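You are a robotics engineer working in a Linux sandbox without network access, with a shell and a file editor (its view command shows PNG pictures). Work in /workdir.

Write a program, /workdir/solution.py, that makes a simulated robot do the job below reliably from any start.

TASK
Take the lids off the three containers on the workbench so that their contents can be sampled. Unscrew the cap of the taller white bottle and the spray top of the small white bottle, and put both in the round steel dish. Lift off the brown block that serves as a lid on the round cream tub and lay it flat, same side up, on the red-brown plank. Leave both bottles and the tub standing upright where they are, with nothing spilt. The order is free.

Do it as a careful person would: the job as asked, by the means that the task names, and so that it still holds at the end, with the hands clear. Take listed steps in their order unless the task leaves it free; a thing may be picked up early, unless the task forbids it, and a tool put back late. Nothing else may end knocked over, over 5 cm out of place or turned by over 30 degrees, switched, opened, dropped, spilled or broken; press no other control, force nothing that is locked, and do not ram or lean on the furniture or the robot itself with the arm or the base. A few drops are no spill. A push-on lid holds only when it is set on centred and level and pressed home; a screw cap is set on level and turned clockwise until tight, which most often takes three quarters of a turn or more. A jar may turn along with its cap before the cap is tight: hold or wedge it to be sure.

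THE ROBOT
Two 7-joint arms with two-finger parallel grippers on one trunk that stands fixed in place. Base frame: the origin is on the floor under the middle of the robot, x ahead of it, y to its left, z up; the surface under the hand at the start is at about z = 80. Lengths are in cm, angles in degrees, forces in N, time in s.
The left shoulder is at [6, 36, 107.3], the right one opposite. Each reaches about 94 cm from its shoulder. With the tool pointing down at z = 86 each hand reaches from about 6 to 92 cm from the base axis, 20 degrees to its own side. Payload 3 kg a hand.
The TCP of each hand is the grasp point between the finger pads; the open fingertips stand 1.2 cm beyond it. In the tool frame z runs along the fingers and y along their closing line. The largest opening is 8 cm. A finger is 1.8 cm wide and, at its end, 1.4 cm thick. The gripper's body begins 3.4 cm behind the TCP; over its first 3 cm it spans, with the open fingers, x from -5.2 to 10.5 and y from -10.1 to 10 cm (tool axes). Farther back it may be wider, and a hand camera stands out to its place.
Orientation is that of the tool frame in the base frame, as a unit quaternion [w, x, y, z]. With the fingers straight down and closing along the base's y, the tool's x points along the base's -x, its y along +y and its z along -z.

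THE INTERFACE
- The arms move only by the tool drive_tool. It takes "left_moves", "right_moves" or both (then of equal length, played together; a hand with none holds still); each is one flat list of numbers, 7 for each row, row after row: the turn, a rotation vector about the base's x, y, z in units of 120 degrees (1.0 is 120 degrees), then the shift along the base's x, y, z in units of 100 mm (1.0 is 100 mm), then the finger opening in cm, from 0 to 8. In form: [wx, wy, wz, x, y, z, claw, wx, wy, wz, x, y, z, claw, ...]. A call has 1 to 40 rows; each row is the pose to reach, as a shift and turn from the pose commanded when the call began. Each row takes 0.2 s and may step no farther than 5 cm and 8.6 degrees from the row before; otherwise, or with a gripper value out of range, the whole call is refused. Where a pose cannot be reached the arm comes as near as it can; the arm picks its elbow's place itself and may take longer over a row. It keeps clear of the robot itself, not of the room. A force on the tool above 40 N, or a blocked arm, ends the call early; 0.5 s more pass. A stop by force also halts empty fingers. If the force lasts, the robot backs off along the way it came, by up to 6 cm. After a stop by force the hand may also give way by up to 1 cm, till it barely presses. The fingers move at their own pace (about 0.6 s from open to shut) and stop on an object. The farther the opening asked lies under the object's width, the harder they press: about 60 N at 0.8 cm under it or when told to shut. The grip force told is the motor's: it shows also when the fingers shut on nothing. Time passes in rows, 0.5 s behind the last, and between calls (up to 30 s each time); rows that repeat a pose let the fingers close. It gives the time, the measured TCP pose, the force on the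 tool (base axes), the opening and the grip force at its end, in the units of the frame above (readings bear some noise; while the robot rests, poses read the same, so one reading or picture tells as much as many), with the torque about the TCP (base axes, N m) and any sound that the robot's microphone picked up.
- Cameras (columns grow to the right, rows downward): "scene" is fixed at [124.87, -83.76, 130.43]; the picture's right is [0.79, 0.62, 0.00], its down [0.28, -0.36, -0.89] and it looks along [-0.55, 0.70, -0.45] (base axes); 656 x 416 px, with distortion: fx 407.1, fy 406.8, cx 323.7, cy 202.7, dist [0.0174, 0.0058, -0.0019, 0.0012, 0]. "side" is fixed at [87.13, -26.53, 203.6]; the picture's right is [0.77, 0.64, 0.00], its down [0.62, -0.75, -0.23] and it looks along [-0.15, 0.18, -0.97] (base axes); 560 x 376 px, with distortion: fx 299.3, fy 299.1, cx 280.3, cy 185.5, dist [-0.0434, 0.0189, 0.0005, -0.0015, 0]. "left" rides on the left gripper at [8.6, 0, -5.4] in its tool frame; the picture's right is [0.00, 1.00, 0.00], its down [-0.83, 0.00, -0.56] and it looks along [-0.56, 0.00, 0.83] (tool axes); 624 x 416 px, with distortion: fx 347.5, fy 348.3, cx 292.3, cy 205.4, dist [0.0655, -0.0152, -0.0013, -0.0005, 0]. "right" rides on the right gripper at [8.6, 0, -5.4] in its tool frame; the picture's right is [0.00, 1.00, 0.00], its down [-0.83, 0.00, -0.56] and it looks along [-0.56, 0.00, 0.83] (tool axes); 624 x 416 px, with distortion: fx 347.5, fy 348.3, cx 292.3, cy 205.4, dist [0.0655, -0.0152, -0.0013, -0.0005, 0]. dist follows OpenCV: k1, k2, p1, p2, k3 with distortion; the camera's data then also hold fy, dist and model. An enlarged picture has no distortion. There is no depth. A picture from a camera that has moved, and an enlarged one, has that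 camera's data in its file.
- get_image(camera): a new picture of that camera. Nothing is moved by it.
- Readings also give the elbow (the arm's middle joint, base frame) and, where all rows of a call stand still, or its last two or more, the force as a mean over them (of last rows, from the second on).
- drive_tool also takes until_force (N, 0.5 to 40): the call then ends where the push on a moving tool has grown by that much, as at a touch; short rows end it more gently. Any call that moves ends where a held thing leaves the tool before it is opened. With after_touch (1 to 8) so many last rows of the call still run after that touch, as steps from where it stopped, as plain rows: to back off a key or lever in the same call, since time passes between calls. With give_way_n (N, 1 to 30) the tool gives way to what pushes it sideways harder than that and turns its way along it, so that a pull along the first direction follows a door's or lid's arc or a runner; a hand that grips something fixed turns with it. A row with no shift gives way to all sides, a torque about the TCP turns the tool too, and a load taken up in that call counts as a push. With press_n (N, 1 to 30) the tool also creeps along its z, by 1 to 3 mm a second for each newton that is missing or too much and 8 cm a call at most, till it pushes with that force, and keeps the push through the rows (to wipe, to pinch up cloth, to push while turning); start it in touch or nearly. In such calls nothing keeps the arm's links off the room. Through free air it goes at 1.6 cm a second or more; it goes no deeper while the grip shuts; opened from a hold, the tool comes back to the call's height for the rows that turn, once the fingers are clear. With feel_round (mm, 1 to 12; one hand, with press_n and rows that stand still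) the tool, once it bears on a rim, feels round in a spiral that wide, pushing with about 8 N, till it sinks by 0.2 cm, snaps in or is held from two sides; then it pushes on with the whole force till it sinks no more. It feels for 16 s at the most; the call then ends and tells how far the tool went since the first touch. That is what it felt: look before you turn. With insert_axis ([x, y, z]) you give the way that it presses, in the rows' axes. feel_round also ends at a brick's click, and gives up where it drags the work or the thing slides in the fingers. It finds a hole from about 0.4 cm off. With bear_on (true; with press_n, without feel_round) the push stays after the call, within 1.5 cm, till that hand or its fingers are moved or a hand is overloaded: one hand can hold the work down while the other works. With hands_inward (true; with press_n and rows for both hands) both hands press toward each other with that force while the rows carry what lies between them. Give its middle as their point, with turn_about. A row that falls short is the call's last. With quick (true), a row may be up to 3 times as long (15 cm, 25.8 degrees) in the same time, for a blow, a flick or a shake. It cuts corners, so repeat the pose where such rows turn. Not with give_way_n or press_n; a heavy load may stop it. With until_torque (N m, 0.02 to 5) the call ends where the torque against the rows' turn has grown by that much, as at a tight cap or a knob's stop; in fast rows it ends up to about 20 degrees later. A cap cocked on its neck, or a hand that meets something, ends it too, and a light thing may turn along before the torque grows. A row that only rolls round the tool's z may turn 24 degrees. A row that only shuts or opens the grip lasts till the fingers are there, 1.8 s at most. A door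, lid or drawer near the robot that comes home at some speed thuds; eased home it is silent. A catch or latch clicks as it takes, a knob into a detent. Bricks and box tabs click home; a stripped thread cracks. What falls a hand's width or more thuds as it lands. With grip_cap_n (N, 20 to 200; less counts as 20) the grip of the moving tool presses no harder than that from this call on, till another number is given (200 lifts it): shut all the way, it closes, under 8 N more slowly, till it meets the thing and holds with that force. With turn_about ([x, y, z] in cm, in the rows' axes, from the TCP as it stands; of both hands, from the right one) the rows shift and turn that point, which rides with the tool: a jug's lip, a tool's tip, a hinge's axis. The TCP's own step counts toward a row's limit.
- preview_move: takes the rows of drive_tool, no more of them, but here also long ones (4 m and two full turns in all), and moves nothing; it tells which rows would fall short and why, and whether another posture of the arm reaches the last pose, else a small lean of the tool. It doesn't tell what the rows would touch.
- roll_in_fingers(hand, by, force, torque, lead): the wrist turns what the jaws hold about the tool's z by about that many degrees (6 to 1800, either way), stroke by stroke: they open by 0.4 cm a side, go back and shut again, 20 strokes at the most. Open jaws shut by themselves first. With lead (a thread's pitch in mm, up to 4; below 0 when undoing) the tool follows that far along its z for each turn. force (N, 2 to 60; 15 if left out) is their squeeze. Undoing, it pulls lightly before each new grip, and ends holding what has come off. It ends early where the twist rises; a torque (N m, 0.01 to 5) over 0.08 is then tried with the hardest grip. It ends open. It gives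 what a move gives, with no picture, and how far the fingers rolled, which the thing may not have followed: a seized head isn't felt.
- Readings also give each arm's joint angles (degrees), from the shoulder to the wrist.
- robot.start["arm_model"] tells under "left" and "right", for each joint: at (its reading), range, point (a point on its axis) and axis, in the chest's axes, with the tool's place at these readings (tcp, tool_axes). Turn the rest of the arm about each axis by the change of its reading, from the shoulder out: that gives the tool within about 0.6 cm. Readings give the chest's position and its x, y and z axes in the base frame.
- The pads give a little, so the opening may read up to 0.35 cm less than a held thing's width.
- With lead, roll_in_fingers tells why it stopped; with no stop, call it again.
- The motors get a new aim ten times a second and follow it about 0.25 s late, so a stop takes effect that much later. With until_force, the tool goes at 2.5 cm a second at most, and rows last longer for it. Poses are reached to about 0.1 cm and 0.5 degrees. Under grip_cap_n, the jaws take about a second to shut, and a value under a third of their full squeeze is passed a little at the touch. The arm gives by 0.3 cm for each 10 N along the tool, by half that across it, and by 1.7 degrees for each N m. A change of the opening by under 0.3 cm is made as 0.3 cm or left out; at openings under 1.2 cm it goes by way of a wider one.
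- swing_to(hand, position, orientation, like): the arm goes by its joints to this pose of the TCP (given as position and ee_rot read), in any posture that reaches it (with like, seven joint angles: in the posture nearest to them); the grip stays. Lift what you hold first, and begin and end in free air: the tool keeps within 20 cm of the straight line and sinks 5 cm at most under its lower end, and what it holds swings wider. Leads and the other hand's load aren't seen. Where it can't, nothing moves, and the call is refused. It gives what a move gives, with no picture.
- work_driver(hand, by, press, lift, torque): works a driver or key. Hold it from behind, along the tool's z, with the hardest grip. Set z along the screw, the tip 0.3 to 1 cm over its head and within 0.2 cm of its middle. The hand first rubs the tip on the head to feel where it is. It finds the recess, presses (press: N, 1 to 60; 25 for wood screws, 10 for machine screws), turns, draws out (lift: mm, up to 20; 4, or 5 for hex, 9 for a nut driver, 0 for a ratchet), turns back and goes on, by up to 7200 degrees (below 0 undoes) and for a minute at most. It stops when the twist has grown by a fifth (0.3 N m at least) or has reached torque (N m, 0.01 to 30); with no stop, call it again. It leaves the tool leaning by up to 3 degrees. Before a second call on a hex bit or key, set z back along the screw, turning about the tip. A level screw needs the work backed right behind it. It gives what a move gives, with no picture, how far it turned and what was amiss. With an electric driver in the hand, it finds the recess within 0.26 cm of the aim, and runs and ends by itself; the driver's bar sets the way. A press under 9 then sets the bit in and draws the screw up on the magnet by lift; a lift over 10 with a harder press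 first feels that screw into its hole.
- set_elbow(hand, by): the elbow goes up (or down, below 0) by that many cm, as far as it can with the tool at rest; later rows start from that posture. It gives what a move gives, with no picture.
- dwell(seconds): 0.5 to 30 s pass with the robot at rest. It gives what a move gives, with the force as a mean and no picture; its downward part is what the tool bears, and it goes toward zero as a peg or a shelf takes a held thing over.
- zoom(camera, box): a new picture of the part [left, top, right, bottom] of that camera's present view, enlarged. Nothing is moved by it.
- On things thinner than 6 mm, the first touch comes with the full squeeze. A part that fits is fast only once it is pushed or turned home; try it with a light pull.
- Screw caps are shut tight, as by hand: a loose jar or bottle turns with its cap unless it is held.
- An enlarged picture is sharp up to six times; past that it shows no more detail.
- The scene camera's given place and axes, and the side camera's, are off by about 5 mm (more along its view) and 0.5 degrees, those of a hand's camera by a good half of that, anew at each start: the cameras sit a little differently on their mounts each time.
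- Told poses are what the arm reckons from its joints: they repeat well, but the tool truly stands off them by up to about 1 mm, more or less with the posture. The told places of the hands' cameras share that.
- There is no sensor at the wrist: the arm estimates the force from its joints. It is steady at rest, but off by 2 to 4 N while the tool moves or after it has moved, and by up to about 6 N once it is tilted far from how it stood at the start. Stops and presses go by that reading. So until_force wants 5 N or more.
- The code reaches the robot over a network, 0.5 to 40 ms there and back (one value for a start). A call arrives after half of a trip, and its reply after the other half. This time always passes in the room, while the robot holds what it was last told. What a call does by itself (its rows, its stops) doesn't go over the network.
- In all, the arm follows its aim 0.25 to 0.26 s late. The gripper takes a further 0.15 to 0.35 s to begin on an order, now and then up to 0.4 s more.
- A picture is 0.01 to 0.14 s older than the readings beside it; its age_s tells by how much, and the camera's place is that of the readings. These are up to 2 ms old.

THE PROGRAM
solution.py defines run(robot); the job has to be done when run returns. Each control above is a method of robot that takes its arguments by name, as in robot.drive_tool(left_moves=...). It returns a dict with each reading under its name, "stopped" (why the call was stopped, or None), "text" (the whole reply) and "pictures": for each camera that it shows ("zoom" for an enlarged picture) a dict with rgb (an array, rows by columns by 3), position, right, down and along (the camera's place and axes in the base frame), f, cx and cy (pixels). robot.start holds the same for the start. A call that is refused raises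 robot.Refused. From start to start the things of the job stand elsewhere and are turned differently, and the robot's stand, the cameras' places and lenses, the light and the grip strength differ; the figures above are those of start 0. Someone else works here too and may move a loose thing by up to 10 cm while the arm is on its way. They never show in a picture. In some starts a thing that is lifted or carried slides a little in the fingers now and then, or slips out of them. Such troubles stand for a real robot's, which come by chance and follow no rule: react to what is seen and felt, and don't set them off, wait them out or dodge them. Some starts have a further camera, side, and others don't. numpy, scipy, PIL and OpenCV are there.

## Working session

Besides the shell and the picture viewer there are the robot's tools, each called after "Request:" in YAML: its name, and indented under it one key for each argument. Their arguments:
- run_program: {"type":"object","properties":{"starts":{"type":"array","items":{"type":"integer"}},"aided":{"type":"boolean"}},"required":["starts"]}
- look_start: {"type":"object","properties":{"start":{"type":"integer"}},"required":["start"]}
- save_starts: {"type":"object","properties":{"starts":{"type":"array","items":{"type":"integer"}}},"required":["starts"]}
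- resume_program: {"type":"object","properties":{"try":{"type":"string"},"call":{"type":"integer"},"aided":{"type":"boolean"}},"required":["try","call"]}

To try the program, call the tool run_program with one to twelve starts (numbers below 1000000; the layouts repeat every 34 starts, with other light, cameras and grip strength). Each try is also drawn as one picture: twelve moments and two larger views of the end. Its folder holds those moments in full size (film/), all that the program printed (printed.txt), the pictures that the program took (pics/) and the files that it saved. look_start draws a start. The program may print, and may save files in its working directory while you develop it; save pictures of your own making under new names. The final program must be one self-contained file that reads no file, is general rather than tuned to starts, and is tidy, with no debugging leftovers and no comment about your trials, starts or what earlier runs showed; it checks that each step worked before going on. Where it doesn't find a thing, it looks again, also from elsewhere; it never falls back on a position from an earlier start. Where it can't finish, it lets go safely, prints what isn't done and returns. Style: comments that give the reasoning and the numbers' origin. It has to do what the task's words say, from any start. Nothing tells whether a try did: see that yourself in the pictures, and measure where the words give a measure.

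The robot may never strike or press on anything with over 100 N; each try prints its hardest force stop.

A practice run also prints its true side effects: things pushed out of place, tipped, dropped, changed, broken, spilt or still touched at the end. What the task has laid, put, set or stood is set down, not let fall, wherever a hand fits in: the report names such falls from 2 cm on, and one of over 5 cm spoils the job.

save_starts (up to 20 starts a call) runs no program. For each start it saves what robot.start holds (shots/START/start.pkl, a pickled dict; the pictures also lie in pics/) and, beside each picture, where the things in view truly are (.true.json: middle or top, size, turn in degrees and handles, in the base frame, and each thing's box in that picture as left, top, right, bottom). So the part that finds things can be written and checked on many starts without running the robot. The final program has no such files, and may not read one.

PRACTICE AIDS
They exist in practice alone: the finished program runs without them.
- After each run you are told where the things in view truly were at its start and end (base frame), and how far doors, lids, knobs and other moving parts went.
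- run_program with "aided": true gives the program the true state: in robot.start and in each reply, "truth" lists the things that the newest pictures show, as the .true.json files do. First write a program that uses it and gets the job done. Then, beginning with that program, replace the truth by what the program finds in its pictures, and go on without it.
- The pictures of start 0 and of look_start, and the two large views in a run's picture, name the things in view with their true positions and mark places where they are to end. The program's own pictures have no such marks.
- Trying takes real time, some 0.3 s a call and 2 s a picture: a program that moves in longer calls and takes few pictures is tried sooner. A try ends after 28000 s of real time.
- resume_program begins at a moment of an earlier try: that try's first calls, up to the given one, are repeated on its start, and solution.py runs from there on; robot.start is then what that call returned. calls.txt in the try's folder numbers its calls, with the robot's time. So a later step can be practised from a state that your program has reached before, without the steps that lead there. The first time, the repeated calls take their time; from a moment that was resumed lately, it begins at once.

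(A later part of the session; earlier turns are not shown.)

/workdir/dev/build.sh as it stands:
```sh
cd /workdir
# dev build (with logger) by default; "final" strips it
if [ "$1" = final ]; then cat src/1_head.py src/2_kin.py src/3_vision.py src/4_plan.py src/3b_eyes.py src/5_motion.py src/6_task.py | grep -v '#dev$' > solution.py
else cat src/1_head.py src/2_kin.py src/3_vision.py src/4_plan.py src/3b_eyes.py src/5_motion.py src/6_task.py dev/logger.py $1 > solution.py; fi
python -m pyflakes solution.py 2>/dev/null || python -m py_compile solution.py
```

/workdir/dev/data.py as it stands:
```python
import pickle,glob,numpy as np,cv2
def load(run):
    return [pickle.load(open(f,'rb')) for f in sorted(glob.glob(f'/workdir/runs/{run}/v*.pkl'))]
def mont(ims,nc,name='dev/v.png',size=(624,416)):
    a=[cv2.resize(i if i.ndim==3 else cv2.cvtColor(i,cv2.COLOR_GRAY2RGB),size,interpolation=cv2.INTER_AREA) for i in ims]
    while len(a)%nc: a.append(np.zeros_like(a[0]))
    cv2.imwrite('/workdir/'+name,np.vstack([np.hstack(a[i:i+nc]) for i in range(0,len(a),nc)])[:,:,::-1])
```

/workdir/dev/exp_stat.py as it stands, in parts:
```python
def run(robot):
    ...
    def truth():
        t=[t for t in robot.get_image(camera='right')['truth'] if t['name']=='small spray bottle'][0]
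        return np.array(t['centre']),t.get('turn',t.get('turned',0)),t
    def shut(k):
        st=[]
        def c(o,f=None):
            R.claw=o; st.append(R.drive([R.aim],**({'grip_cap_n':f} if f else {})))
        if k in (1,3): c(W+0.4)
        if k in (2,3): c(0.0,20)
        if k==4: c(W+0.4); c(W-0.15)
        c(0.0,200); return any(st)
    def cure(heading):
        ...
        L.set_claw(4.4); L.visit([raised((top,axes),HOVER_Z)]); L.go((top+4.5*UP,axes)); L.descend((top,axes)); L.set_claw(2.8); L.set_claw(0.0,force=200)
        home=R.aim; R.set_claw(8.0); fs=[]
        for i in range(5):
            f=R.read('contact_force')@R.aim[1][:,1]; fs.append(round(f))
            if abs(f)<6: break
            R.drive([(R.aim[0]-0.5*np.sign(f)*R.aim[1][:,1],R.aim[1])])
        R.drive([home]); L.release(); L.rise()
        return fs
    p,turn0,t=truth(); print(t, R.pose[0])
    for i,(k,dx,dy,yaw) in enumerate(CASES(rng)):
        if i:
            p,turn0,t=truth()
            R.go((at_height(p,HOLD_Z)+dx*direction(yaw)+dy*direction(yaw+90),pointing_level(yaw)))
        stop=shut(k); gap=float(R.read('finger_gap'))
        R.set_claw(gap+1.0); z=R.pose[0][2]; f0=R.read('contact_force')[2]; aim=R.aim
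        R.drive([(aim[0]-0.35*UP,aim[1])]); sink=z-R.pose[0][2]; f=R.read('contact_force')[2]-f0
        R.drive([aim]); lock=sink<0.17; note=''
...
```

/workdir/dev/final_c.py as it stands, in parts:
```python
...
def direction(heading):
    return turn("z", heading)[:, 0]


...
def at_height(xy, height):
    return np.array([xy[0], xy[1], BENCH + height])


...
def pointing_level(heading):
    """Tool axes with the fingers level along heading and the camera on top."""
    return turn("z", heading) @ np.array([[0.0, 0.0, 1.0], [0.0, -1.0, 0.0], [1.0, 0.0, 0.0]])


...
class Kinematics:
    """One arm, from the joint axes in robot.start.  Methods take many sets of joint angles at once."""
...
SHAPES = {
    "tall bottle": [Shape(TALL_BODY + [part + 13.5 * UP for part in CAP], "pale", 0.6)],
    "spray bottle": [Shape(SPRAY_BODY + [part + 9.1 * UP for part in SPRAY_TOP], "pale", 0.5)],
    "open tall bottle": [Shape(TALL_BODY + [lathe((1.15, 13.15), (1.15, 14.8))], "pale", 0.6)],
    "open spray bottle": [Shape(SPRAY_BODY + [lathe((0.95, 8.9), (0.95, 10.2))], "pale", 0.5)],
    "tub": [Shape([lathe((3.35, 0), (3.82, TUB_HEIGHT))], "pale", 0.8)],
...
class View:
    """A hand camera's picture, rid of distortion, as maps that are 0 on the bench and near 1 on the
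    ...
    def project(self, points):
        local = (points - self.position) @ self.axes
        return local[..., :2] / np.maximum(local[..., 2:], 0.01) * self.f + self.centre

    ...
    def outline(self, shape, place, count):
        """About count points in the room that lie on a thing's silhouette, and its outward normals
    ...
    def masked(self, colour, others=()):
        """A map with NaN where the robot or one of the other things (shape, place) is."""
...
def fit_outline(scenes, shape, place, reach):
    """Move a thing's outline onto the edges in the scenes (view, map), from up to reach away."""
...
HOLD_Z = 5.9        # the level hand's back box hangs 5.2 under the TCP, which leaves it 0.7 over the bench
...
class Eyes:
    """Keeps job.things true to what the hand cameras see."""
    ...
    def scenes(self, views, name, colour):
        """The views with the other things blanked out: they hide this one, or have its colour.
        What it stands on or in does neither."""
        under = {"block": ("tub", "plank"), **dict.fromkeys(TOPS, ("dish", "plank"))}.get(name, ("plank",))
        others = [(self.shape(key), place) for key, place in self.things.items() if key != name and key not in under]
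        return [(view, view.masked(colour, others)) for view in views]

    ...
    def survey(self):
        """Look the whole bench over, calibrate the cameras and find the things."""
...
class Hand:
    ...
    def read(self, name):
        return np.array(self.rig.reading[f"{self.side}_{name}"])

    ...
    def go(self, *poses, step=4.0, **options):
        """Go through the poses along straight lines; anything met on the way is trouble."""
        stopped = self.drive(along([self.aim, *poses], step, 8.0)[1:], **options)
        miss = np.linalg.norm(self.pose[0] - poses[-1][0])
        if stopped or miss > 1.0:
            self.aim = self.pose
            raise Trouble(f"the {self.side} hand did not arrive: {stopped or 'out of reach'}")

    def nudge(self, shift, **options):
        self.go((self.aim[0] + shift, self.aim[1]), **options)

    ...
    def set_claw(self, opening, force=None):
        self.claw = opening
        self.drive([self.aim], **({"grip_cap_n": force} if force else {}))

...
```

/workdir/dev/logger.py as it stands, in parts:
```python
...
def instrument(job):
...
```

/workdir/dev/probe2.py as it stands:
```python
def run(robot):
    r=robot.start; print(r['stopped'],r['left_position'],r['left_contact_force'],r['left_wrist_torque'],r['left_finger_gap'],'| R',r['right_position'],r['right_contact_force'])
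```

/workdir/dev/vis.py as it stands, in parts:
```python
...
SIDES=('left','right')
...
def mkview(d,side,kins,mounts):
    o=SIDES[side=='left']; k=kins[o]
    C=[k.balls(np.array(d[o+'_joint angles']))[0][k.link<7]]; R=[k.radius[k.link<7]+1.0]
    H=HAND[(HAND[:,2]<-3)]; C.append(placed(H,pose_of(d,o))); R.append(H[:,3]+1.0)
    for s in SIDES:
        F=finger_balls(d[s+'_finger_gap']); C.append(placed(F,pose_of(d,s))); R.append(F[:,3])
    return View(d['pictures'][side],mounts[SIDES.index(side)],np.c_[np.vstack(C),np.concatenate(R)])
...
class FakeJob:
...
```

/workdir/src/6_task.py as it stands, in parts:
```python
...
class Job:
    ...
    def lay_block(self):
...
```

```bash
cd /workdir && cp dev/final_c.py solution.py; d=$(ls -d runs/*_start1067 | tail -1); cat $d/stat.txt
```

```text
0 0 dx 0.00 dy 0.00 yaw 0.0 turn 0 gap 3.77 sink 0.02 F 8.1  LOCK [-13, -1] [65.7  9.5 85.1] 0
1 0 dx 0.41 dy 0.29 yaw -5.7 turn 0 gap 3.74 sink 0.41 F -0.3    [65.6  8.9 85.1] 0
2 0 dx 0.76 dy -0.09 yaw -1.2 turn 0 gap 3.77 sink 0.00 F 5.7  LOCK [0] [65.7  9.4 85.1] 0
3 0 dx 0.66 dy 0.12 yaw 0.8 turn 0 gap 3.77 sink 0.35 F -0.6    [65.8  9.  85.1] 0
4 0 dx 0.02 dy -0.23 yaw 0.6 turn 0 gap 3.69 sink 0.29 F -1.0    [65.7  9.4 85.1] 0
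5 0 dx 0.26 dy 0.24 yaw -3.1 turn 0 gap 3.72 sink 0.28 F -0.2    [65.8  9.3 85.1] 0
6 0 dx 0.36 dy -0.04 yaw -1.6 turn 0 gap 3.72 sink 0.28 F 1.2    [65.8  9.7 85.1] 0
7 0 dx 0.16 dy 0.08 yaw 4.0 turn 0 gap 3.67 sink 0.31 F 0.3    [65.8 10.  85.1] 0
8 0 dx 0.22 dy -0.15 yaw 7.7 turn 0 gap 3.72 sink 0.32 F -0.7    [65.9 10.3 85.1] 0
9 0 dx 0.77 dy 0.22 yaw 0.7 turn 0 gap 3.74 sink 0.42 F -0.1    [65.9 10.5 85.1] 0
10 0 dx 0.22 dy -0.05 yaw 7.5 turn 0 gap 3.72 sink 0.38 F 1.0    [65.9 11.  85.1] 0
11 0 dx 0.41 dy 0.03 yaw 2.0 turn 0 gap 3.74 sink 0.38 F 1.2    [65.9 11.3 85.1] 0
12 0 dx 0.62 dy -0.18 yaw 6.7 turn 0 gap 3.72 sink 0.28 F 1.2    [65.8 11.6 85.1] 0
13 0 dx 0.03 dy 0.16 yaw -0.7 turn 0 gap 3.69 sink 0.31 F 0.0    [65.8 11.7 85.1] 0
14 0 dx 0.05 dy -0.19 yaw 5.6 turn 0 gap 3.67 sink 0.34 F 0.4    [65.8 12.1 85.1] 0
15 0 dx 0.47 dy 0.08 yaw 5.4 turn 0 gap 3.72 sink 0.34 F 0.7    [65.8 12.2 85.1] 0
16 0 dx 0.41 dy -0.15 yaw 4.0 turn 0 gap 3.72 sink 0.28 F 1.4    [65.8 12.6 85.1] 0
17 0 dx 0.12 dy 0.25 yaw 2.9 turn 0 gap 3.69 sink 0.27 F 0.8    [65.8 12.7 85.1] 0
18 0 dx 0.63 dy -0.06 yaw 4.8 turn 0 gap 3.72 sink 0.41 F 0.5    [65.8 13.2 85.1] 0
19 0 dx 0.15 dy 0.02 yaw 5.7 turn 0 gap 3.67 sink 0.29 F 0.6    [65.7 13.5 85.1] 0
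20 0 dx 0.69 dy -0.26 yaw -0.4 turn 0 gap 3.74 sink 0.40 F 1.3    [65.7 13.8 85.1] 0
21 0 dx 0.22 dy 0.00 yaw 2.3 turn 0 gap 3.72 sink 0.32 F 0.8    [65.7 13.8 85.1] 0
22 0 dx 0.58 dy -0.25 yaw -3.5 turn 0 gap 3.77 sink 0.33 F -1.2    [65.7 14.1 85.1] 0
23 0 dx 0.17 dy 0.19 yaw 4.9 turn 0 gap 3.69 sink 0.37 F 0.6    [65.7 14.1 85.1] 0
24 0 dx 0.77 dy -0.05 yaw -0.3 turn 0 gap 3.74 sink 0.30 F -0.4    [65.6 14.6 85.1] 0
25 0 dx 0.72 dy 0.13 yaw 1.4 turn 0 gap 3.74 sink 0.38 F -0.1    [65.6 14.8 85.1] 0
26 0 dx 0.02 dy -0.20 yaw 6.7 turn 0 gap 3.67 sink 0.31 F 0.8    [65.6 15.2 85.1] 0
27 0 dx 0.66 dy 0.27 yaw 2.6 turn 0 gap 3.74 sink 0.27 F 2.1    [65.6 15.3 85.1] 0
28 0 dx 0.20 dy -0.23 yaw -4.6 turn 0 gap 3.69 sink 0.18 F 5.4    [65.6 15.8 85.1] 0
29 0 dx 0.67 dy 0.02 yaw 5.2 turn 0 gap 3.77 sink 0.24 F 3.2    [65.8 16.2 85.1] 0
30 0 dx 0.13 dy -0.11 yaw -2.9 turn 0 gap 3.72 sink 0.16 F 4.9  LOCK [0] [65.8 16.5 85.1] 0
31 0 dx 0.55 dy 0.05 yaw -1.7 turn 0 gap 3.8 sink 0.16 F 2.1  LOCK [-1] [65.8 16.6 85.1] 0
32 0 dx 0.00 dy -0.08 yaw -1.3 turn 0 gap 3.72 sink 0.15 F 3.5  LOCK [0] [65.7 16.9 85.1] 0
33 0 dx 0.08 dy 0.19 yaw -1.9 turn 0 gap 3.72 sink 0.10 F 4.6  LOCK [-1] [65.8 17.1 85.1] 0
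34 0 dx 0.58 dy -0.20 yaw -1.1 turn 0 gap 3.82 sink 0.23 F 4.2    [65.9 17.5 85.1] 0
35 0 dx 0.69 dy 0.19 yaw 5.0 turn 0 gap 3.74 sink 0.14 F 1.3  LOCK [-1] [65.9 17.5 85.1] 0
36 0 dx 0.27 dy -0.16 yaw -4.9 turn 0 gap 3.72 sink 0.17 F 3.9    [65.8 17.9 85.1] 0
37 0 dx 0.80 dy 0.07 yaw -3.9 turn 0 gap 3.74 sink 0.20 F 3.4    [65.8 17.9 85.1] 0
38 0 dx 0.06 dy -0.08 yaw 4.2 turn 0 gap 3.69 sink 0.29 F -1.1    [65.8 18.2 85.1] 0
39 0 dx 0.56 dy 0.04 yaw -2.0 turn 0 gap 3.8 sink 0.16 F 3.6  LOCK [0] [65.8 18.4 85.1] 0
40 0 dx 0.34 dy -0.20 yaw -0.7 turn 0 gap 3.72 sink 0.22 F 4.2    [65.7 18.7 85.1] 0
41 0 dx 0.47 dy 0.25 yaw 3.6 turn 0 gap 3.77 sink 0.20 F 4.3    [65.7 18.7 85.1] 0
42 0 dx 0.29 dy -0.13 yaw -2.1 turn 0 gap 3.72 sink 0.10 F 3.6  LOCK [0] [65.7 19.1 85.1] 0
43 0 dx 0.09 dy 0.06 yaw -3.5 turn 0 gap 3.72 sink 0.15 F 4.8  LOCK [-1] [65.7 19.2 85.1] 0
44 0 dx 0.25 dy -0.09 yaw 1.2 turn 0 gap 3.69 sink 0.13 F 3.6  LOCK [0] [65.7 19.5 85.1] 0
45 0 dx 0.78 dy 0.23 yaw 4.7 turn 0 gap 3.77 sink 0.16 F 4.1  LOCK [0] [65.8 20.1 85.1] 0
46 0 dx 0.61 dy -0.18 yaw 6.7 turn 0 gap 3.77 sink 0.15 F 4.3  LOCK [-2] [65.8 20.6 85.1] 0
47 0 dx 0.55 dy 0.15 yaw -6.8 turn 0 gap 3.74 sink 0.27 F 1.0    [65.7 20.7 85.1] 0
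48 0 dx 0.39 dy -0.06 yaw -5.9 turn 0 gap 3.74 sink 0.13 F 3.5  LOCK [0] [65.8 21.  85.1] 0
49 0 dx 0.40 dy 0.24 yaw -3.3 turn 0 gap 3.74 sink 0.10 F 3.3  LOCK [0] [65.7 21.2 85.1] 0
50 0 dx 0.62 dy -0.16 yaw -5.6 turn 0 gap 3.74 sink 0.12 F 3.9  LOCK [-2] [65.7 21.1 85.1] 0
51 0 dx 0.77 dy 0.12 yaw -3.3 turn 0 gap 3.74 sink 0.15 F 3.8  LOCK [-1] [65.6 21.1 85.1] 0
52 0 dx 0.68 dy -0.04 yaw 3.7 turn 0 gap 3.77 sink 0.31 F -0.9    [65.6 21.2 85.1] 0
53 0 dx 0.15 dy 0.12 yaw -4.3 turn 0 gap 3.67 sink 0.12 F 3.1  LOCK [0] [65.6 21.4 85.1] 0
54 0 dx 0.67 dy -0.12 yaw 7.6 turn 0 gap 3.8 sink 0.34 F 0.0    [65.6 21.7 85.1] 0
55 0 dx 0.50 dy 0.21 yaw 0.3 turn 0 gap 3.74 sink 0.12 F 3.4  LOCK [-1] [65.5 21.9 85.1] 0
56 0 dx 0.25 dy -0.12 yaw 7.1 turn 0 gap 3.72 sink 0.35 F 0.4    [65.5 22.3 85.1] 0
57 0 dx 0.16 dy 0.30 yaw 4.1 turn 0 gap 3.69 sink 0.21 F 3.0    [65.5 22.4 85.1] 0
58 0 dx 0.29 dy -0.19 yaw -1.9 turn 0 gap 3.74 sink 0.19 F 2.9    [65.4 22.9 85.1] 0
59 0 dx 0.31 dy 0.15 yaw -7.7 turn 0 gap 3.72 sink 0.24 F 4.0    [65.4 22.9 85.1] 0
60 0 dx 0.39 dy -0.29 yaw -3.4 turn 0 gap 3.74 sink 0.15 F 3.2  LOCK [-1] [65.4 23.2 85.1] 0
```

```bash
cd /workdir; python - <<'EOF'
s=open('dev/exp_stat.py').read()
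s=s[:s.index("    p,turn0,t=truth(); print(t")]+'''    p,_,t=truth()
    for i,(k,dx,dy,yaw) in enumerate(CASES(rng)):
        if i:
            dy=dy*np.sign(9.3-p[1])-0.22
            R.go((at_height(p,HOLD_Z)+dx*direction(yaw)+dy*direction(yaw+90),pointing_level(yaw)))
        stop=shut(k); gap=float(R.read('finger_gap')); aim=R.aim
        R.set_claw(gap+1.0); R.nudge(-2.5*aim[1][:,2],step=0.8)
        q,_,t=truth(); drag=p[0]-q[0]; lock=drag>1.5; note=''
        if lock: R.go(aim,step=0.8); note=cure(yaw); q,_,t=truth()
        else: R.set_claw(8.0)
        print(i,k,f'dx {dx:.2f} dy {dy:.2f} yaw {yaw:.1f} turn {t["yaw"]} gap {gap} drag {drag:.1f}','STOP'*stop,'LOCK'*int(lock),note,q.round(1),t['tilt'],file=out,flush=True)
        p=q
        if t['tilt']>10 or abs(p[0]-65.7)>3: break
'''
open('dev/exp_stat.py','w').write(s)
EOF
(cat dev/final_c.py dev/exp_stat.py; cat <<'EOF'
SEED=2
def CASES(rng):
    yield 1,0,0,0
    for i in range(120):
        yield i%3,rng.uniform(0.5,0.8),rng.uniform(0,0.3),rng.uniform(-4,3)
EOF
) > solution.py; cat dev/vis.py | head -40; grep -h -A40 "STEP the spray bottle is still shut" runs/045_start1051/log.txt | grep "spray bottle" | head -14
```

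```text
import sys,time; sys.path.insert(0,'/workdir/dev')
from data import *
for f in('1_head','2_kin','3_vision','4_plan','3b_eyes'): exec(compile(open(f'/workdir/src/{f}.py').read(),f,'exec'))
SIDES=('left','right')
def pose_of(d,s):
    w,x,y,z=d[s+'_ee_rot']; return np.array(d[s+'_position']),Rotation.from_quat([x,y,z,w]).as_matrix()
def mkview(d,side,kins,mounts):
    o=SIDES[side=='left']; k=kins[o]
    C=[k.balls(np.array(d[o+'_joint angles']))[0][k.link<7]]; R=[k.radius[k.link<7]+1.0]
    H=HAND[(HAND[:,2]<-3)]; C.append(placed(H,pose_of(d,o))); R.append(H[:,3]+1.0)
    for s in SIDES:
        F=finger_balls(d[s+'_finger_gap']); C.append(placed(F,pose_of(d,s))); R.append(F[:,3])
    return View(d['pictures'][side],mounts[SIDES.index(side)],np.c_[np.vstack(C),np.concatenate(R)])
def setup(run):
    D=load(run); kins={s:Kinematics(D[0],s) for s in SIDES}; mounts=np.zeros((2,6))
    V=[mkview(D[0],s,kins,mounts) for s in SIDES]+[mkview(d,d['side'],kins,mounts) for d in D[1:] if d['tag']=='survey']
    return D,kins,mounts,V
def tplace(t,k=None):
    return np.array([*t['centre'][:2],t['yaw'],max(0,t['foot_top_z'][0]-80)])
RUNS=['016_start2']+[f'017_start{s}' for s in(3,6,7,8,9,11,12,13,16,19)]

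class FakeJob:
    def __init__(s): s.things={}; s.opened=set(); s.lost=set()
    def knows(s,n): return n in s.things and n not in s.lost
    def in_dish(s,lid): return lid in TOPS and s.knows(lid) and s.things[lid][3]==DISH_FLOOR
def log(e,tag,name,fits):
    e.last_fits=fits if tag=='dish' else sorted(fits,key=lambda f:-f.support)
def setup2(run):
    D=load(run); kins={s:Kinematics(D[0],s) for s in SIDES}; mounts=D[9]['mounts'].copy()
    return D,kins,mounts,[mkview(d,d['side'],kins,mounts) for d in D[1:9]]
STEP the spray bottle is still shut call 112 t 155.7
     p26 spray bottle s1.00 v1.0 e0.07
     p27 spray bottle s1.00 v1.0 e0.06
     p28 spray bottle s0.99 v1.0 e0.09
     p29 spray bottle s1.00 v1.0 e0.08
     p30 spray bottle s0.89 v1.0 e0.08
     p31 spray bottle s0.90 v1.0 e0.07
     p32 spray bottle s0.93 v0.9 e0.14
      stroke spray bottle [-0.1  1.   1.4] 0.08 2.3
      stroke spray bottle [ 1.1  0.  -2.9] -0.01 2.3
      stroke spray bottle [ 0.9  0.  -3.3] 0.03 2.3
      stroke spray bottle [-0.6 -1.  -3. ] 0.05 2.3
      stroke spray bottle [ 0.4 -1.7 -2.8] 0.08 2.3
      stroke spray bottle [ 0.9 -0.3 -3.7] 0.07 2.3
```

Request:
resume_program:
  try: "runs/053_start1067"
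  call: 228
  aided: true

```text
start 1067: the program ran to its end; ended at 1193 s after 807 calls; force stops 0; side effects: none; picture: runs/062_start1067/film.png
truly, at the start (base frame, cm): refill bottle middle [76.8, 13.2, 87.4], turned -84.0 degrees; steel parts dish middle [59.8, 32.0, 81.9], turned -1.0 degrees; small spray bottle middle [69.1, 7.5, 85.1], turned 12.0 degrees; sanding block middle [73.0, -10.0, 90.0], turned 90.0 degrees; hardwood plank middle [89.2, -24.0, 80.9], turned 3.0 degrees; bottle cap middle [76.8, 13.2, 94.3], turned -84.0 degrees; spray button middle [69.1, 7.5, 91.5], slid to -0.0 (shut 0.0, open 0.4); sprayer collar middle [69.1, 7.5, 89.8], turned 12.0 degrees; screw tub middle [73.0, -10.0, 84.3], turned 90.0 degrees
truly, at the end (base frame, cm): refill bottle middle [76.9, 13.3, 87.4], turned -85.0 degrees; steel parts dish middle [59.8, 32.0, 81.9], turned -1.0 degrees; small spray bottle middle [65.3, 9.3, 85.1], turned -1.0 degrees; sanding block middle [72.7, -10.0, 90.0], turned 90.0 degrees; hardwood plank middle [89.2, -24.0, 80.9], turned 3.0 degrees; sprayer collar middle [65.3, 9.3, 89.8], turned -1.0 degrees; spray button middle [65.3, 9.3, 91.5], slid to -0.0 (shut 0.0, open 0.4); screw tub middle [73.0, -10.0, 84.3], turned 90.0 degrees; bottle cap middle [60.5, 32.6, 81.2], turned 159.0 degrees; edge band strip middle [107.0, 6.9, 80.6], turned 128.0 degrees; sanding pad middle [107.2, 15.1, 81.7], turned 90.0 degrees
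truly, parts that move: spray button slides from 0 (shut) to 4 (open) mm: -0 at the start, -0 to -0 on the way, -0 at the end
```

```bash
cd /workdir && cp dev/final_c.py solution.py; d=$(ls -d runs/*_start1067 | tail -1); cat > dev/statsum.py <<'EOF'
import sys,collections
L=[l for l in open(sys.argv[1])]
for k in sorted({l.split()[1] for l in L}):
    R=[l for l in L if l.split()[1]==k]; dr=[float(l.split('drag')[1].split()[0]) for l in R]
    print('strategy',k,'n',len(R),'locks',sum('LOCK' in l for l in R),'stops',sum('STOP' in l for l in R),'drag>0.25',sum(d>.25 for d in dr))
for l in L:
    if 'LOCK' in l or 'STOP' in l: print(l,end='')
print(L[0],L[-1])
EOF
python dev/statsum.py $d/stat.txt
```

```text
strategy 0 n 40 locks 0 stops 0 drag>0.25 0
strategy 1 n 41 locks 0 stops 0 drag>0.25 0
strategy 2 n 40 locks 0 stops 0 drag>0.25 0
0 1 dx 0.00 dy 0.00 yaw 0.0 turn 12.0 gap 3.8 drag 0.0    [65.7  9.5 85.1] 0
 120 2 dx 0.71 dy -0.22 yaw -1.8 turn -1.0 gap 3.72 drag 0.0    [65.3  9.3 85.1] 0
```

```bash
cd /workdir; awk 'NR>1&&NR>36&&NR<190{printf "%s:%.1f%s ", $1,$2-p,substr($4,1,1)} {p=$2} NR%22==0{print ""}' runs/053_start1055/calls.txt; echo; cat > dev/plank1.py <<'EOF'
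import sys,json,glob; sys.path.insert(0,'/workdir/dev')
for f in('1_head','2_kin','3_vision','4_plan','3b_eyes'): exec(compile(open(f'/workdir/src/{f}.py').read(),f,'exec'))
ims=[]
for f in ('runs/053_start1067/pics/050_right','runs/053_start1067/pics/095_right',sorted(glob.glob('runs/038_start1033/pics/05*_right.png'))[0][:-4]):
    p=json.load(open(f+'.json')); p['rgb']=cv2.imread(f+'.png')[...,::-1]
    v=View(p,np.zeros(6),np.zeros((0,4))); place=np.array([89.2,-24,3,0.]); sh=SHAPES['plank'][0]
    block=np.array([89.2,-24,3,3.3])
    fit=fit_outline([(v,v.masked('red',[(SHAPES['block'][0],block)]))],sh,place,3.6); print(f,fit.place.round(2),fit.support,fit.seen)
    ims.append(np.vstack([cv2.resize(p['rgb'][...,::-1],(390,260)),cv2.resize(cv2.cvtColor(np.uint8(255*v.maps['red']),cv2.COLOR_GRAY2BGR),(390,260))]))
cv2.imwrite('dev/v.png',np.hstack(ims))
EOF
python dev/plank1.py
```

```text
37:0.0g 38:0.8d 39:2.2d 40:1.8d 41:4.4d 42:0.0g 43:3.2d 44:1.0d 
45:1.3d 46:1.6d 47:0.0g 48:2.4s 49:0.8d 50:0.0g 51:1.4s 52:0.7d 53:1.5s 54:0.8d 55:0.0g 56:2.2s 57:0.8d 58:0.0g 59:3.0s 60:0.7d 61:1.0d 62:1.9s 63:2.1s 64:0.8d 65:0.0g 66:1.0d 
67:0.1g 68:2.1d 69:0.1g 70:1.2d 71:1.8d 72:1.6d 73:1.6s 74:0.7d 75:0.1g 76:0.8d 77:2.3d 78:1.2d 79:2.9d 80:0.7d 81:0.8d 82:1.6d 83:2.9d 84:1.1d 85:3.0d 86:0.7d 87:0.8d 88:1.5d 
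89:3.0d 90:1.1d 91:2.9d 92:0.8d 93:1.1d 94:9.7d 95:0.0g 96:7.4d 97:1.0d 98:1.3d 99:1.5d 100:0.1g 101:1.7s 102:0.7d 103:1.0d 104:1.3d 105:1.1d 106:1.6d 107:2.0s 108:2.1s 109:0.7d 110:1.9s 
111:0.8d 112:0.0g 113:2.6s 114:1.5d 115:0.1g 116:2.4s 117:1.5d 118:0.0g 119:2.6s 120:0.8d 121:0.7d 122:2.3s 123:2.2s 124:0.7d 125:0.0g 126:1.0d 127:0.1g 128:2.1d 129:0.1g 130:1.1d 131:1.8d 132:1.0d 
133:2.4s 134:0.7d 135:0.1g 136:1.2d 137:2.3d 138:1.6d 139:3.0d 140:0.7d 141:0.8d 142:1.5d 143:3.0d 144:1.1d 145:2.9d 146:0.8d 147:0.7d 148:1.0d 149:2.9d 150:1.1d 151:3.0d 152:0.7d 153:0.8d 154:1.1d 
155:2.9d 156:1.2d 157:2.9d 158:0.8d 159:1.1d 160:7.6d 161:0.0g 162:7.6d 163:1.0d 164:1.3d 165:2.3d 166:0.1g 167:2.3s 168:1.5d 169:1.0d 170:1.3d 171:1.1d 172:1.6d 173:2.9s 174:2.1s 175:1.5d 176:1.7s 
177:0.7d 178:0.1g 179:2.2s 180:1.4d 181:0.1g 182:2.2s 183:1.5d 184:0.0g 185:1.9s 186:0.7d 187:0.0g 188:1.5s 189:0.8d 

runs/053_start1067/pics/050_right [ 89.22 -24.28   4.18   0.  ] 1.0 0.07500000000000001
runs/053_start1067/pics/095_right [ 89.22 -24.26   4.18   0.  ] 1.0 0.08125
runs/038_start1033/pics/050_right [ 89.22 -24.21   4.33   0.  ] 1.0 0.08750000000000001
```

View /workdir/dev/v.png

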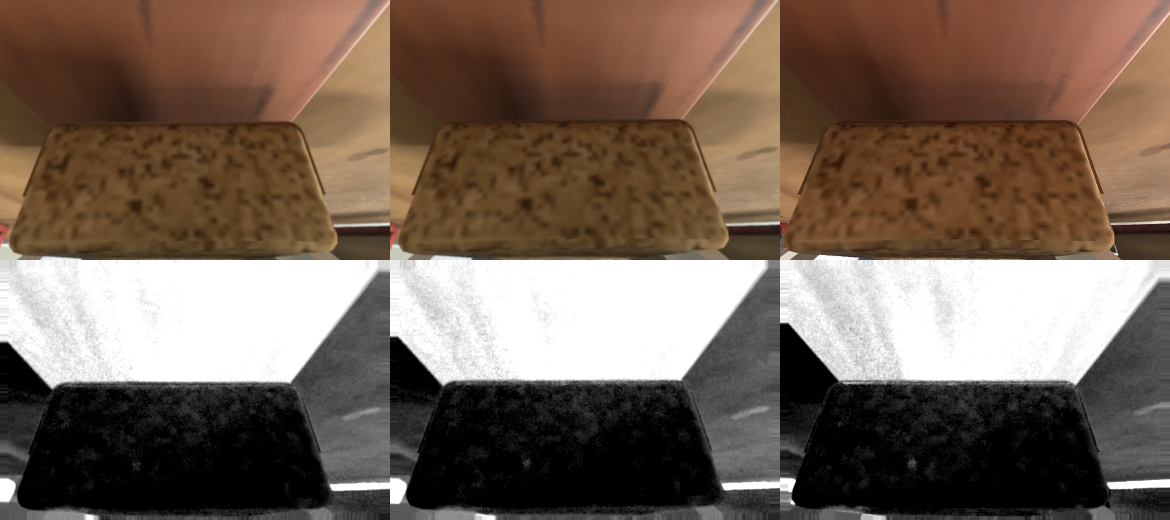

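```bash
cd /workdir && cp dev/probe2.py solution.py
```

```text
(no output)
```

Request:
resume_program:
  try: "runs/053_start1055"
  call: 131

```text
start 1055: the program ran to its end; ended at 180 s after 0 calls; force stops 0; side effects: spray bottle is still touched; picture: runs/063_start1055/film.png
truly, at the start (base frame, cm): refill bottle middle [60.5, -1.2, 87.4], turned -170.0 degrees; steel parts dish middle [55.4, 33.0, 81.9], turned -11.0 degrees; small spray bottle middle [71.1, 16.6, 85.1], turned -42.0 degrees; sanding block middle [68.0, -10.0, 90.0], turned 90.0 degrees; hardwood plank middle [61.4, -39.0, 80.9], turned -84.0 degrees; spray button middle [71.1, 16.6, 91.5], slid to -0.0 (shut 0.0, open 0.4); sprayer collar middle [71.1, 16.6, 89.8], turned -42.0 degrees; bottle cap middle [60.5, -1.2, 94.3], turned -170.0 degrees; screw tub middle [68.0, -10.0, 84.3], turned 90.0 degrees
truly, at the end (base frame, cm): refill bottle middle [60.6, -0.7, 87.4], turned -166.0 degrees; steel parts dish middle [55.4, 33.0, 81.9], turned -11.0 degrees; small spray bottle middle [71.1, 16.7, 85.1], turned -42.0 degrees; sanding block middle [61.7, -39.1, 83.3], turned 96.0 degrees; hardwood plank middle [61.4, -39.0, 80.9], turned -84.0 degrees; sprayer collar middle [71.1, 16.7, 89.8], turned -42.0 degrees; spray button middle [71.1, 16.7, 91.5], slid to -0.0 (shut 0.0, open 0.4); bottle cap middle [56.9, 34.0, 81.2], turned 101.0 degrees; screw tub middle [68.0, -10.0, 84.3], turned 90.0 degrees; sanding pad middle [102.2, 15.1, 81.7], turned 90.0 degrees; edge band strip middle [102.0, 6.9, 80.6], turned 128.0 degrees; plastic chip middle [106.9, 19.1, 80.1], turned 125.0 degrees; steel rule middle [112.5, 10.0, 87.3], turned 162.0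 degrees; steel tube offcut middle [107.1, -8.1, 82.5], turned 140.0 degrees; drill shaving middle [98.4, 51.4, 80.4], turned -176.0 degrees
truly, parts that move: spray button slides from 0 (shut) to 4 (open) mm: -0 at the start, -0 to -0 on the way, -0 at the end
None [71.19, 31.69, 110.03] [1.0, 1.4, 1.8] [-0.07, -0.01, -0.04] 3.74 | R [71.0, 16.68, 85.95] [3.0, 1.7, -2.2]
```

```bash
cd /workdir && cat > dev/inj_blockonly.py <<'EOF'

def run(robot):
    job=Job(robot); instrument(job); job.eyes.survey()
    try: job.lay_block()
    except Trouble as t: print(t)
EOF
sh dev/build.sh dev/inj_blockonly.py
```

```text
(no output)
```

Request:
run_program:
  starts: [1067]
  aided: true

```text
start 1067: the program ran to its end; ended at 59 s after 50 calls; force stops 0; side effects: none; picture: runs/064_start1067/film.png
truly, at the start (base frame, cm): refill bottle middle [76.8, 13.2, 87.4], turned -84.0 degrees; steel parts dish middle [59.8, 32.0, 81.9], turned -1.0 degrees; small spray bottle middle [69.1, 7.5, 85.1], turned 12.0 degrees; sanding block middle [73.0, -10.0, 90.0], turned 90.0 degrees; hardwood plank middle [89.2, -24.0, 80.9], turned 3.0 degrees; bottle cap middle [76.8, 13.2, 94.3], turned -84.0 degrees; spray button middle [69.1, 7.5, 91.5], slid to -0.0 (shut 0.0, open 0.4); sprayer collar middle [69.1, 7.5, 89.8], turned 12.0 degrees; screw tub middle [73.0, -10.0, 84.3], turned 90.0 degrees
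truly, at the end (base frame, cm): refill bottle middle [76.8, 13.2, 87.4], turned -84.0 degrees; steel parts dish middle [59.8, 32.0, 81.9], turned -1.0 degrees; small spray bottle middle [69.1, 7.5, 85.1], turned 12.0 degrees; sanding block middle [89.0, -23.6, 83.3], turned 3.0 degrees; hardwood plank middle [89.2, -24.0, 80.9], turned 3.0 degrees; screw tub middle [73.2, -10.0, 84.3], turned 90.0 degrees; spray button middle [69.1, 7.5, 91.5], slid to -0.0 (shut 0.0, open 0.4); sprayer collar middle [69.1, 7.5, 89.8], turned 12.0 degrees
truly, parts that move: spray button slides from 0 (shut) to 4 (open) mm: -0 at the start, -0 to -0 on the way, -0 at the end; battery release button slides from 0 (shut) to 4 (open) mm: -0 at the start, -0 to -0 on the way, -0 at the end
```

```bash
cd /workdir && cp dev/final_c.py solution.py; d=$(ls -d runs/*_start1067 | tail -1); echo $d; tail -12 $d/log.txt | cut -c1-200
```

```text
runs/064_start1067
     p9 plank s1.00 v1.0 e0.29
     p10 block s0.97 v1.0 e0.28
     p11 block s0.99 v0.5 e0.24
     p11 passing dish s0.63 v0.9 e0.40
     p12 block s0.77 v0.8 e0.19
     p12 passing tall bottle s0.94 v0.6 e0.09
     p12 passing dish s0.48 v0.4 e0.39
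   find p12 dish: [57.5 32.1  0.   0. ] pale1 s0.38 v0.6 e2.28 | [56.1 33.4  0.   0. ] pale1 s0.22 v0.6 e3.94
     p13 plank s0.77 v0.1 e0.38
   find p13 plank: 
     p14 block s1.00 v0.4 e0.30
     p15 plank s1.00 v0.9 e0.28
```

```bash
cd /workdir; cat > dev/plank2.py <<'EOF'
import sys,glob,pickle; sys.path.insert(0,'/workdir/dev')
from vis import *
rows=[];ims=[]
for run in sorted(glob.glob('runs/*_start*')):
    fs=sorted(glob.glob(run+'/v0*.pkl'))
    if len(fs)<13: continue
    try: D0=pickle.load(open(fs[0],'rb')); kins={s:Kinematics(D0,s) for s in SIDES}
    except Exception as e: continue
    for f in fs[10:22]:
        d=pickle.load(open(f,'rb'))
        if 'mounts' in d and 'confirm' in d.get('tag','') and d['side']=='right' and 5.5<d['right_finger_gap']<6.6 and 'plank' in d['things']:
            v=mkview(d,'right',kins,d['mounts']); job=FakeJob(); job.things.update(d['things']); e=Eyes(job); sh=SHAPES['plank'][0]
            sc=e.scenes([v],'plank','red'); fit=fit_outline(sc,sh,d['things']['plank'],3.6); rows.append((fit.support,fit.seen,f))
            pts,_=v.outline(sh,fit.place,160); im=np.nan_to_num(sc[0][1],nan=.5); im=cv2.cvtColor(np.uint8(255*im),cv2.COLOR_GRAY2BGR)//2+d['pictures']['right']['rgb'][...,::-1]//2
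            for p in v.project(pts): cv2.circle(im,tuple(np.int32(np.clip(p,-99,999)).tolist()),3,(0,255,0),-1)
            ims.append((fit.support,cv2.resize(im,(468,312)))); break
print(len(rows),' '.join(f'{s:.2f}/{v:.2f}' for s,v,f in sorted(rows)))
print([r[2] for r in sorted(rows)[:3]])
cv2.imwrite('dev/v.png',np.hstack([i for _,i in sorted(ims,key=lambda x:x[0])[:3]]))
EOF
python dev/plank2.py
```

```text
27 0.15/0.08 0.23/0.08 0.64/0.07 0.64/0.07 0.77/0.08 0.93/0.09 1.00/0.08 1.00/0.08 1.00/0.08 1.00/0.08 1.00/0.08 1.00/0.08 1.00/0.08 1.00/0.08 1.00/0.08 1.00/0.08 1.00/0.08 1.00/0.08 1.00/0.08 1.00/0.08 1.00/0.08 1.00/0.08 1.00/0.09 1.00/0.09 1.00/0.09 1.00/0.10 1.00/0.11
['runs/026_start33/v013.pkl', 'runs/027_start33/v013.pkl', 'runs/026_start32/v013.pkl']
```

View /workdir/dev/v.png

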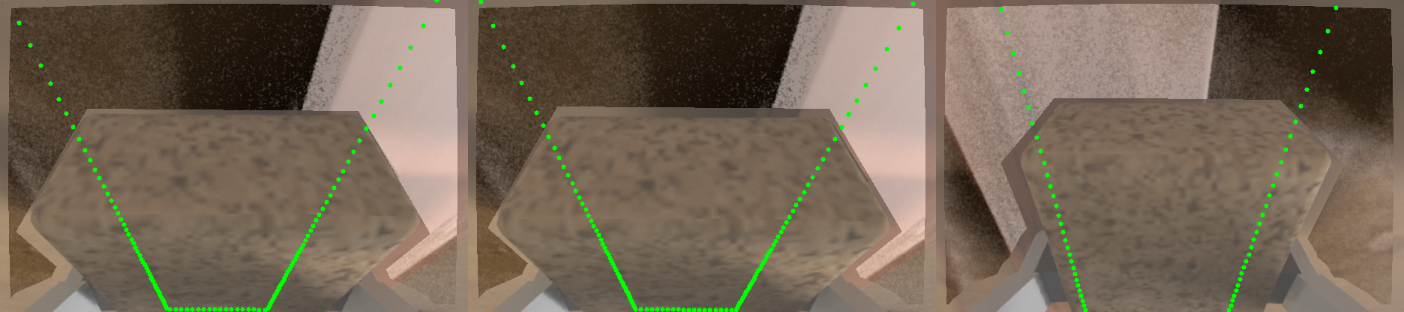

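```bash
cd /workdir && sed -i 's/sorted(ims,key=lambda x:x\[0\])\[:3\]/sorted(ims,key=lambda x:x[0])[4:7]/' dev/plank2.py && python dev/plank2.py >/dev/null
```

```text
(no output)
```

View /workdir/dev/v.png

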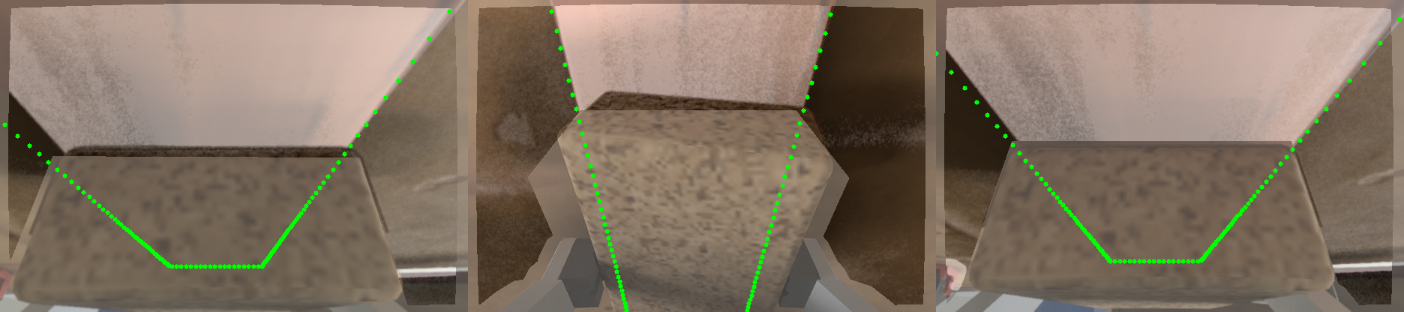

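```bash
cd /workdir; python - <<'EOF'
import glob,cv2,numpy as np,json
d='runs/053_start1067'
calls=[l.split() for l in open(d+'/calls.txt')]
g=[(int(c[0]),c[1]) for c in calls if c[3]=='get_image']
p=[f for f in sorted(glob.glob(d+'/pics/*.png')) if '/000_' not in f]
m={c:(f,t) for (c,t),f in zip(g,p)}
ims=[]
for c in (74,328,335,356):
    f,t=m[c]; j=json.load(open(f[:-4]+'.json')); print(c,j['position'],j['right'])
    im=cv2.resize(cv2.imread(f),(390,260),interpolation=cv2.INTER_AREA); cv2.putText(im,f'call {c} t{t}',(4,18),0,.55,(0,255,255),2); ims.append(im)
cv2.imwrite('dev/v.png',np.hstack(ims))
EOF
cp dev/probe2.py solution.py; sed -i "s/r\['right_contact_force'\])/r['right_contact_force'],r['right_finger_gap'])/" solution.py
```

```text
74 [72.8, -20.46, 97.12] [-1.0, 0.0091, 0.0039]
328 [50.35, -17.9, 115.48] [-0.346, 0.9382, 0.0053]
335 [72.53, -20.45, 97.24] [-0.9998, 0.0199, -0.0001]
356 [73.0, -20.45, 97.13] [-0.9996, -0.0255, -0.0005]
```

View /workdir/dev/v.png

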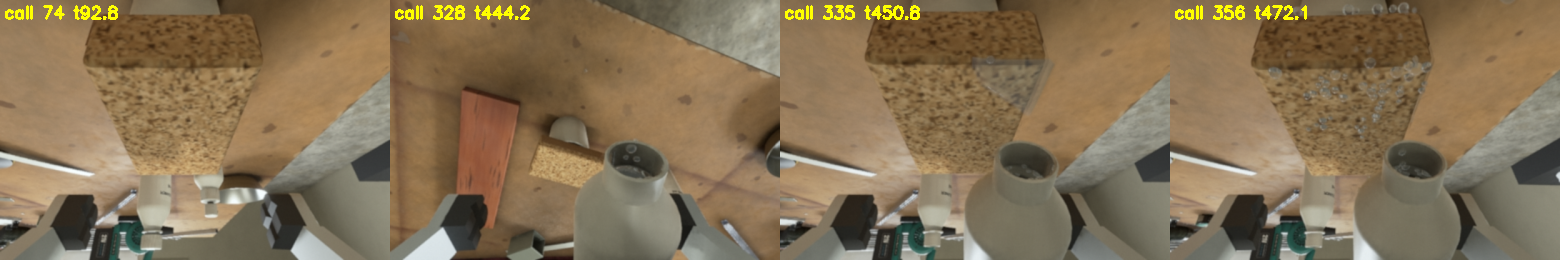

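Request:
resume_program:
  try: "runs/053_start1067"
  call: 337

```text
start 1067: the program ran to its end; ended at 453 s after 0 calls; force stops 0; side effects: spray bottle tipped; spilled 45 ml or g; spray bottle was pushed out of place; spray bottle is still touched; something was spilt; picture: runs/065_start1067/film.png
truly, at the start (base frame, cm): refill bottle middle [76.8, 13.2, 87.4], turned -84.0 degrees; steel parts dish middle [59.8, 32.0, 81.9], turned -1.0 degrees; small spray bottle middle [69.1, 7.5, 85.1], turned 12.0 degrees; sanding block middle [73.0, -10.0, 90.0], turned 90.0 degrees; hardwood plank middle [89.2, -24.0, 80.9], turned 3.0 degrees; bottle cap middle [76.8, 13.2, 94.3], turned -84.0 degrees; spray button middle [69.1, 7.5, 91.5], slid to -0.0 (shut 0.0, open 0.4); sprayer collar middle [69.1, 7.5, 89.8], turned 12.0 degrees; screw tub middle [73.0, -10.0, 84.3], turned 90.0 degrees
truly, at the end (base frame, cm): refill bottle middle [76.9, 13.3, 87.4], turned -85.0 degrees; steel parts dish middle [59.8, 32.0, 81.9], turned -1.0 degrees; small spray bottle middle [70.1, -9.1, 94.3], turned 47.0 degrees; sanding block middle [72.7, -9.9, 90.2], turned 93.0 degrees; hardwood plank middle [89.2, -24.0, 80.9], turned 3.0 degrees; screw tub middle [73.0, -10.0, 84.3], turned 90.0 degrees; spray button middle [58.5, 31.0, 82.8], slid to -0.0 (shut 0.0, open 0.4); edge band strip middle [107.0, 6.9, 80.6], turned 128.0 degrees; sprayer collar middle [58.5, 31.0, 81.1], turned -46.0 degrees; steel tube offcut middle [112.1, -8.1, 82.5], turned 140.0 degrees; bottle cap middle [60.6, 32.6, 81.2], turned 159.0 degrees; sanding pad middle [107.2, 15.1, 81.7], turned 90.0 degrees
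truly, parts that move: spray button slides from 0 (shut) to 4 (open) mm: -0 at the start, -0 to -0 on the way, -0 at the end
stopped in row 1 (right hand): the force on the tool changed by as much as was asked; the commanded pose now lies on the row's line, as far along as the tool got [41.99, 39.99, 117.97] [-0.1, -0.1, 0.2] [-0.03, 0.12, 0.04] 3.3 | R [72.38, -9.81, 93.39] [-2.2, -1.5, 2.5] 8.01
```

```bash
cd /workdir && cp dev/final_c.py solution.py
```

```text
(no output)
```

```bash
cd /workdir; for s in 1085 1054; do echo $s; awk 'NR>195&&NR<245{printf "%s:%.1f%s ", $1,$2-p,substr($4,1,1)} {p=$2}' runs/053_start$s/calls.txt; echo; done; cp dev/probe2.py solution.py
```

```text
1085
196:0.0g 197:7.3d 198:1.2d 199:1.3d 200:1.5d 201:0.0g 202:2.8s 203:0.7d 204:0.9d 205:1.3d 206:1.3d 207:2.3d 208:2.6s 209:2.0s 210:1.8s 211:0.7d 212:2.0s 213:0.7d 214:0.0g 215:1.2d 216:2.5s 217:0.7d 218:0.0g 219:1.2d 220:0.0g 221:2.3d 222:1.1d 223:0.9d 224:0.7d 225:0.7d 226:2.9d 227:0.7d 228:1.5d 229:1.3d 230:1.2d 231:0.0g 232:2.7s 233:0.7d 234:0.0g 235:2.2s 236:0.7d 237:0.0g 238:1.9s 239:0.6d 240:0.0g 241:2.0s 242:0.7d 243:2.9s 244:1.4d 
1054
196:2.2d 197:0.7d 198:0.8d 199:0.9d 200:2.2d 201:1.2d 202:2.1d 203:0.8d 204:1.1d 205:7.5d 206:0.0g 207:7.4d 208:0.9d 209:1.4d 210:1.5d 211:0.0g 212:2.8s 213:0.7d 214:1.2d 215:1.3d 216:1.2d 217:1.5d 218:2.4s 219:2.1s 220:0.8d 221:1.4s 222:0.7d 223:0.1g 224:2.0s 225:1.5d 226:0.0g 227:1.3s 228:0.7d 229:0.0g 230:2.0s 231:0.8d 232:0.0g 233:2.1s 234:0.7d 235:2.1s 236:0.8d 237:0.0g 238:2.4s 239:1.5d 240:0.0g 241:0.9s 242:0.7d 243:0.0g 244:0.8s 
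```

Request:
resume_program:
  try: "runs/053_start1055"
  call: 138

```text
start 1055: the program ran to its end; ended at 189 s after 0 calls; force stops 0; side effects: spray bottle is still touched; spray bottle/cap is still touched; picture: runs/066_start1055/film.png
truly, at the start (base frame, cm): refill bottle middle [60.5, -1.2, 87.4], turned -170.0 degrees; steel parts dish middle [55.4, 33.0, 81.9], turned -11.0 degrees; small spray bottle middle [71.1, 16.6, 85.1], turned -42.0 degrees; sanding block middle [68.0, -10.0, 90.0], turned 90.0 degrees; hardwood plank middle [61.4, -39.0, 80.9], turned -84.0 degrees; spray button middle [71.1, 16.6, 91.5], slid to -0.0 (shut 0.0, open 0.4); sprayer collar middle [71.1, 16.6, 89.8], turned -42.0 degrees; bottle cap middle [60.5, -1.2, 94.3], turned -170.0 degrees; screw tub middle [68.0, -10.0, 84.3], turned 90.0 degrees
truly, at the end (base frame, cm): refill bottle middle [60.6, -0.7, 87.4], turned -166.0 degrees; steel parts dish middle [55.4, 33.0, 81.9], turned -11.0 degrees; small spray bottle middle [71.1, 16.7, 85.1], turned -42.0 degrees; sanding block middle [61.7, -39.1, 83.3], turned 96.0 degrees; hardwood plank middle [61.4, -39.0, 80.9], turned -84.0 degrees; sprayer collar middle [71.1, 16.7, 89.8], turned -42.0 degrees; spray button middle [71.1, 16.7, 91.5], slid to -0.0 (shut 0.0, open 0.4); bottle cap middle [56.9, 34.0, 81.2], turned 101.0 degrees; screw tub middle [68.0, -10.0, 84.3], turned 90.0 degrees; sanding pad middle [102.2, 15.1, 81.7], turned 90.0 degrees; edge band strip middle [102.0, 6.9, 80.6], turned 128.0 degrees; plastic chip middle [106.9, 19.1, 80.1], turned 125.0 degrees; steel rule middle [112.5, 10.0, 87.3], turned 162.0 degrees; steel tube offcut middle [107.1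, -8.1, 82.5], turned 140.0 degrees; drill shaving middle [98.4, 51.4, 80.4], turned -176.0 degrees
truly, parts that move: spray button slides from 0 (shut) to 4 (open) mm: -0 at the start, -0 to -0 on the way, -0 at the end
None [70.97, 16.69, 90.14] [0.2, 1.5, 0.0] [0.09, -0.1, 0.22] 2.31 | R [70.99, 16.66, 85.95] [2.5, 0.8, -2.3]
```

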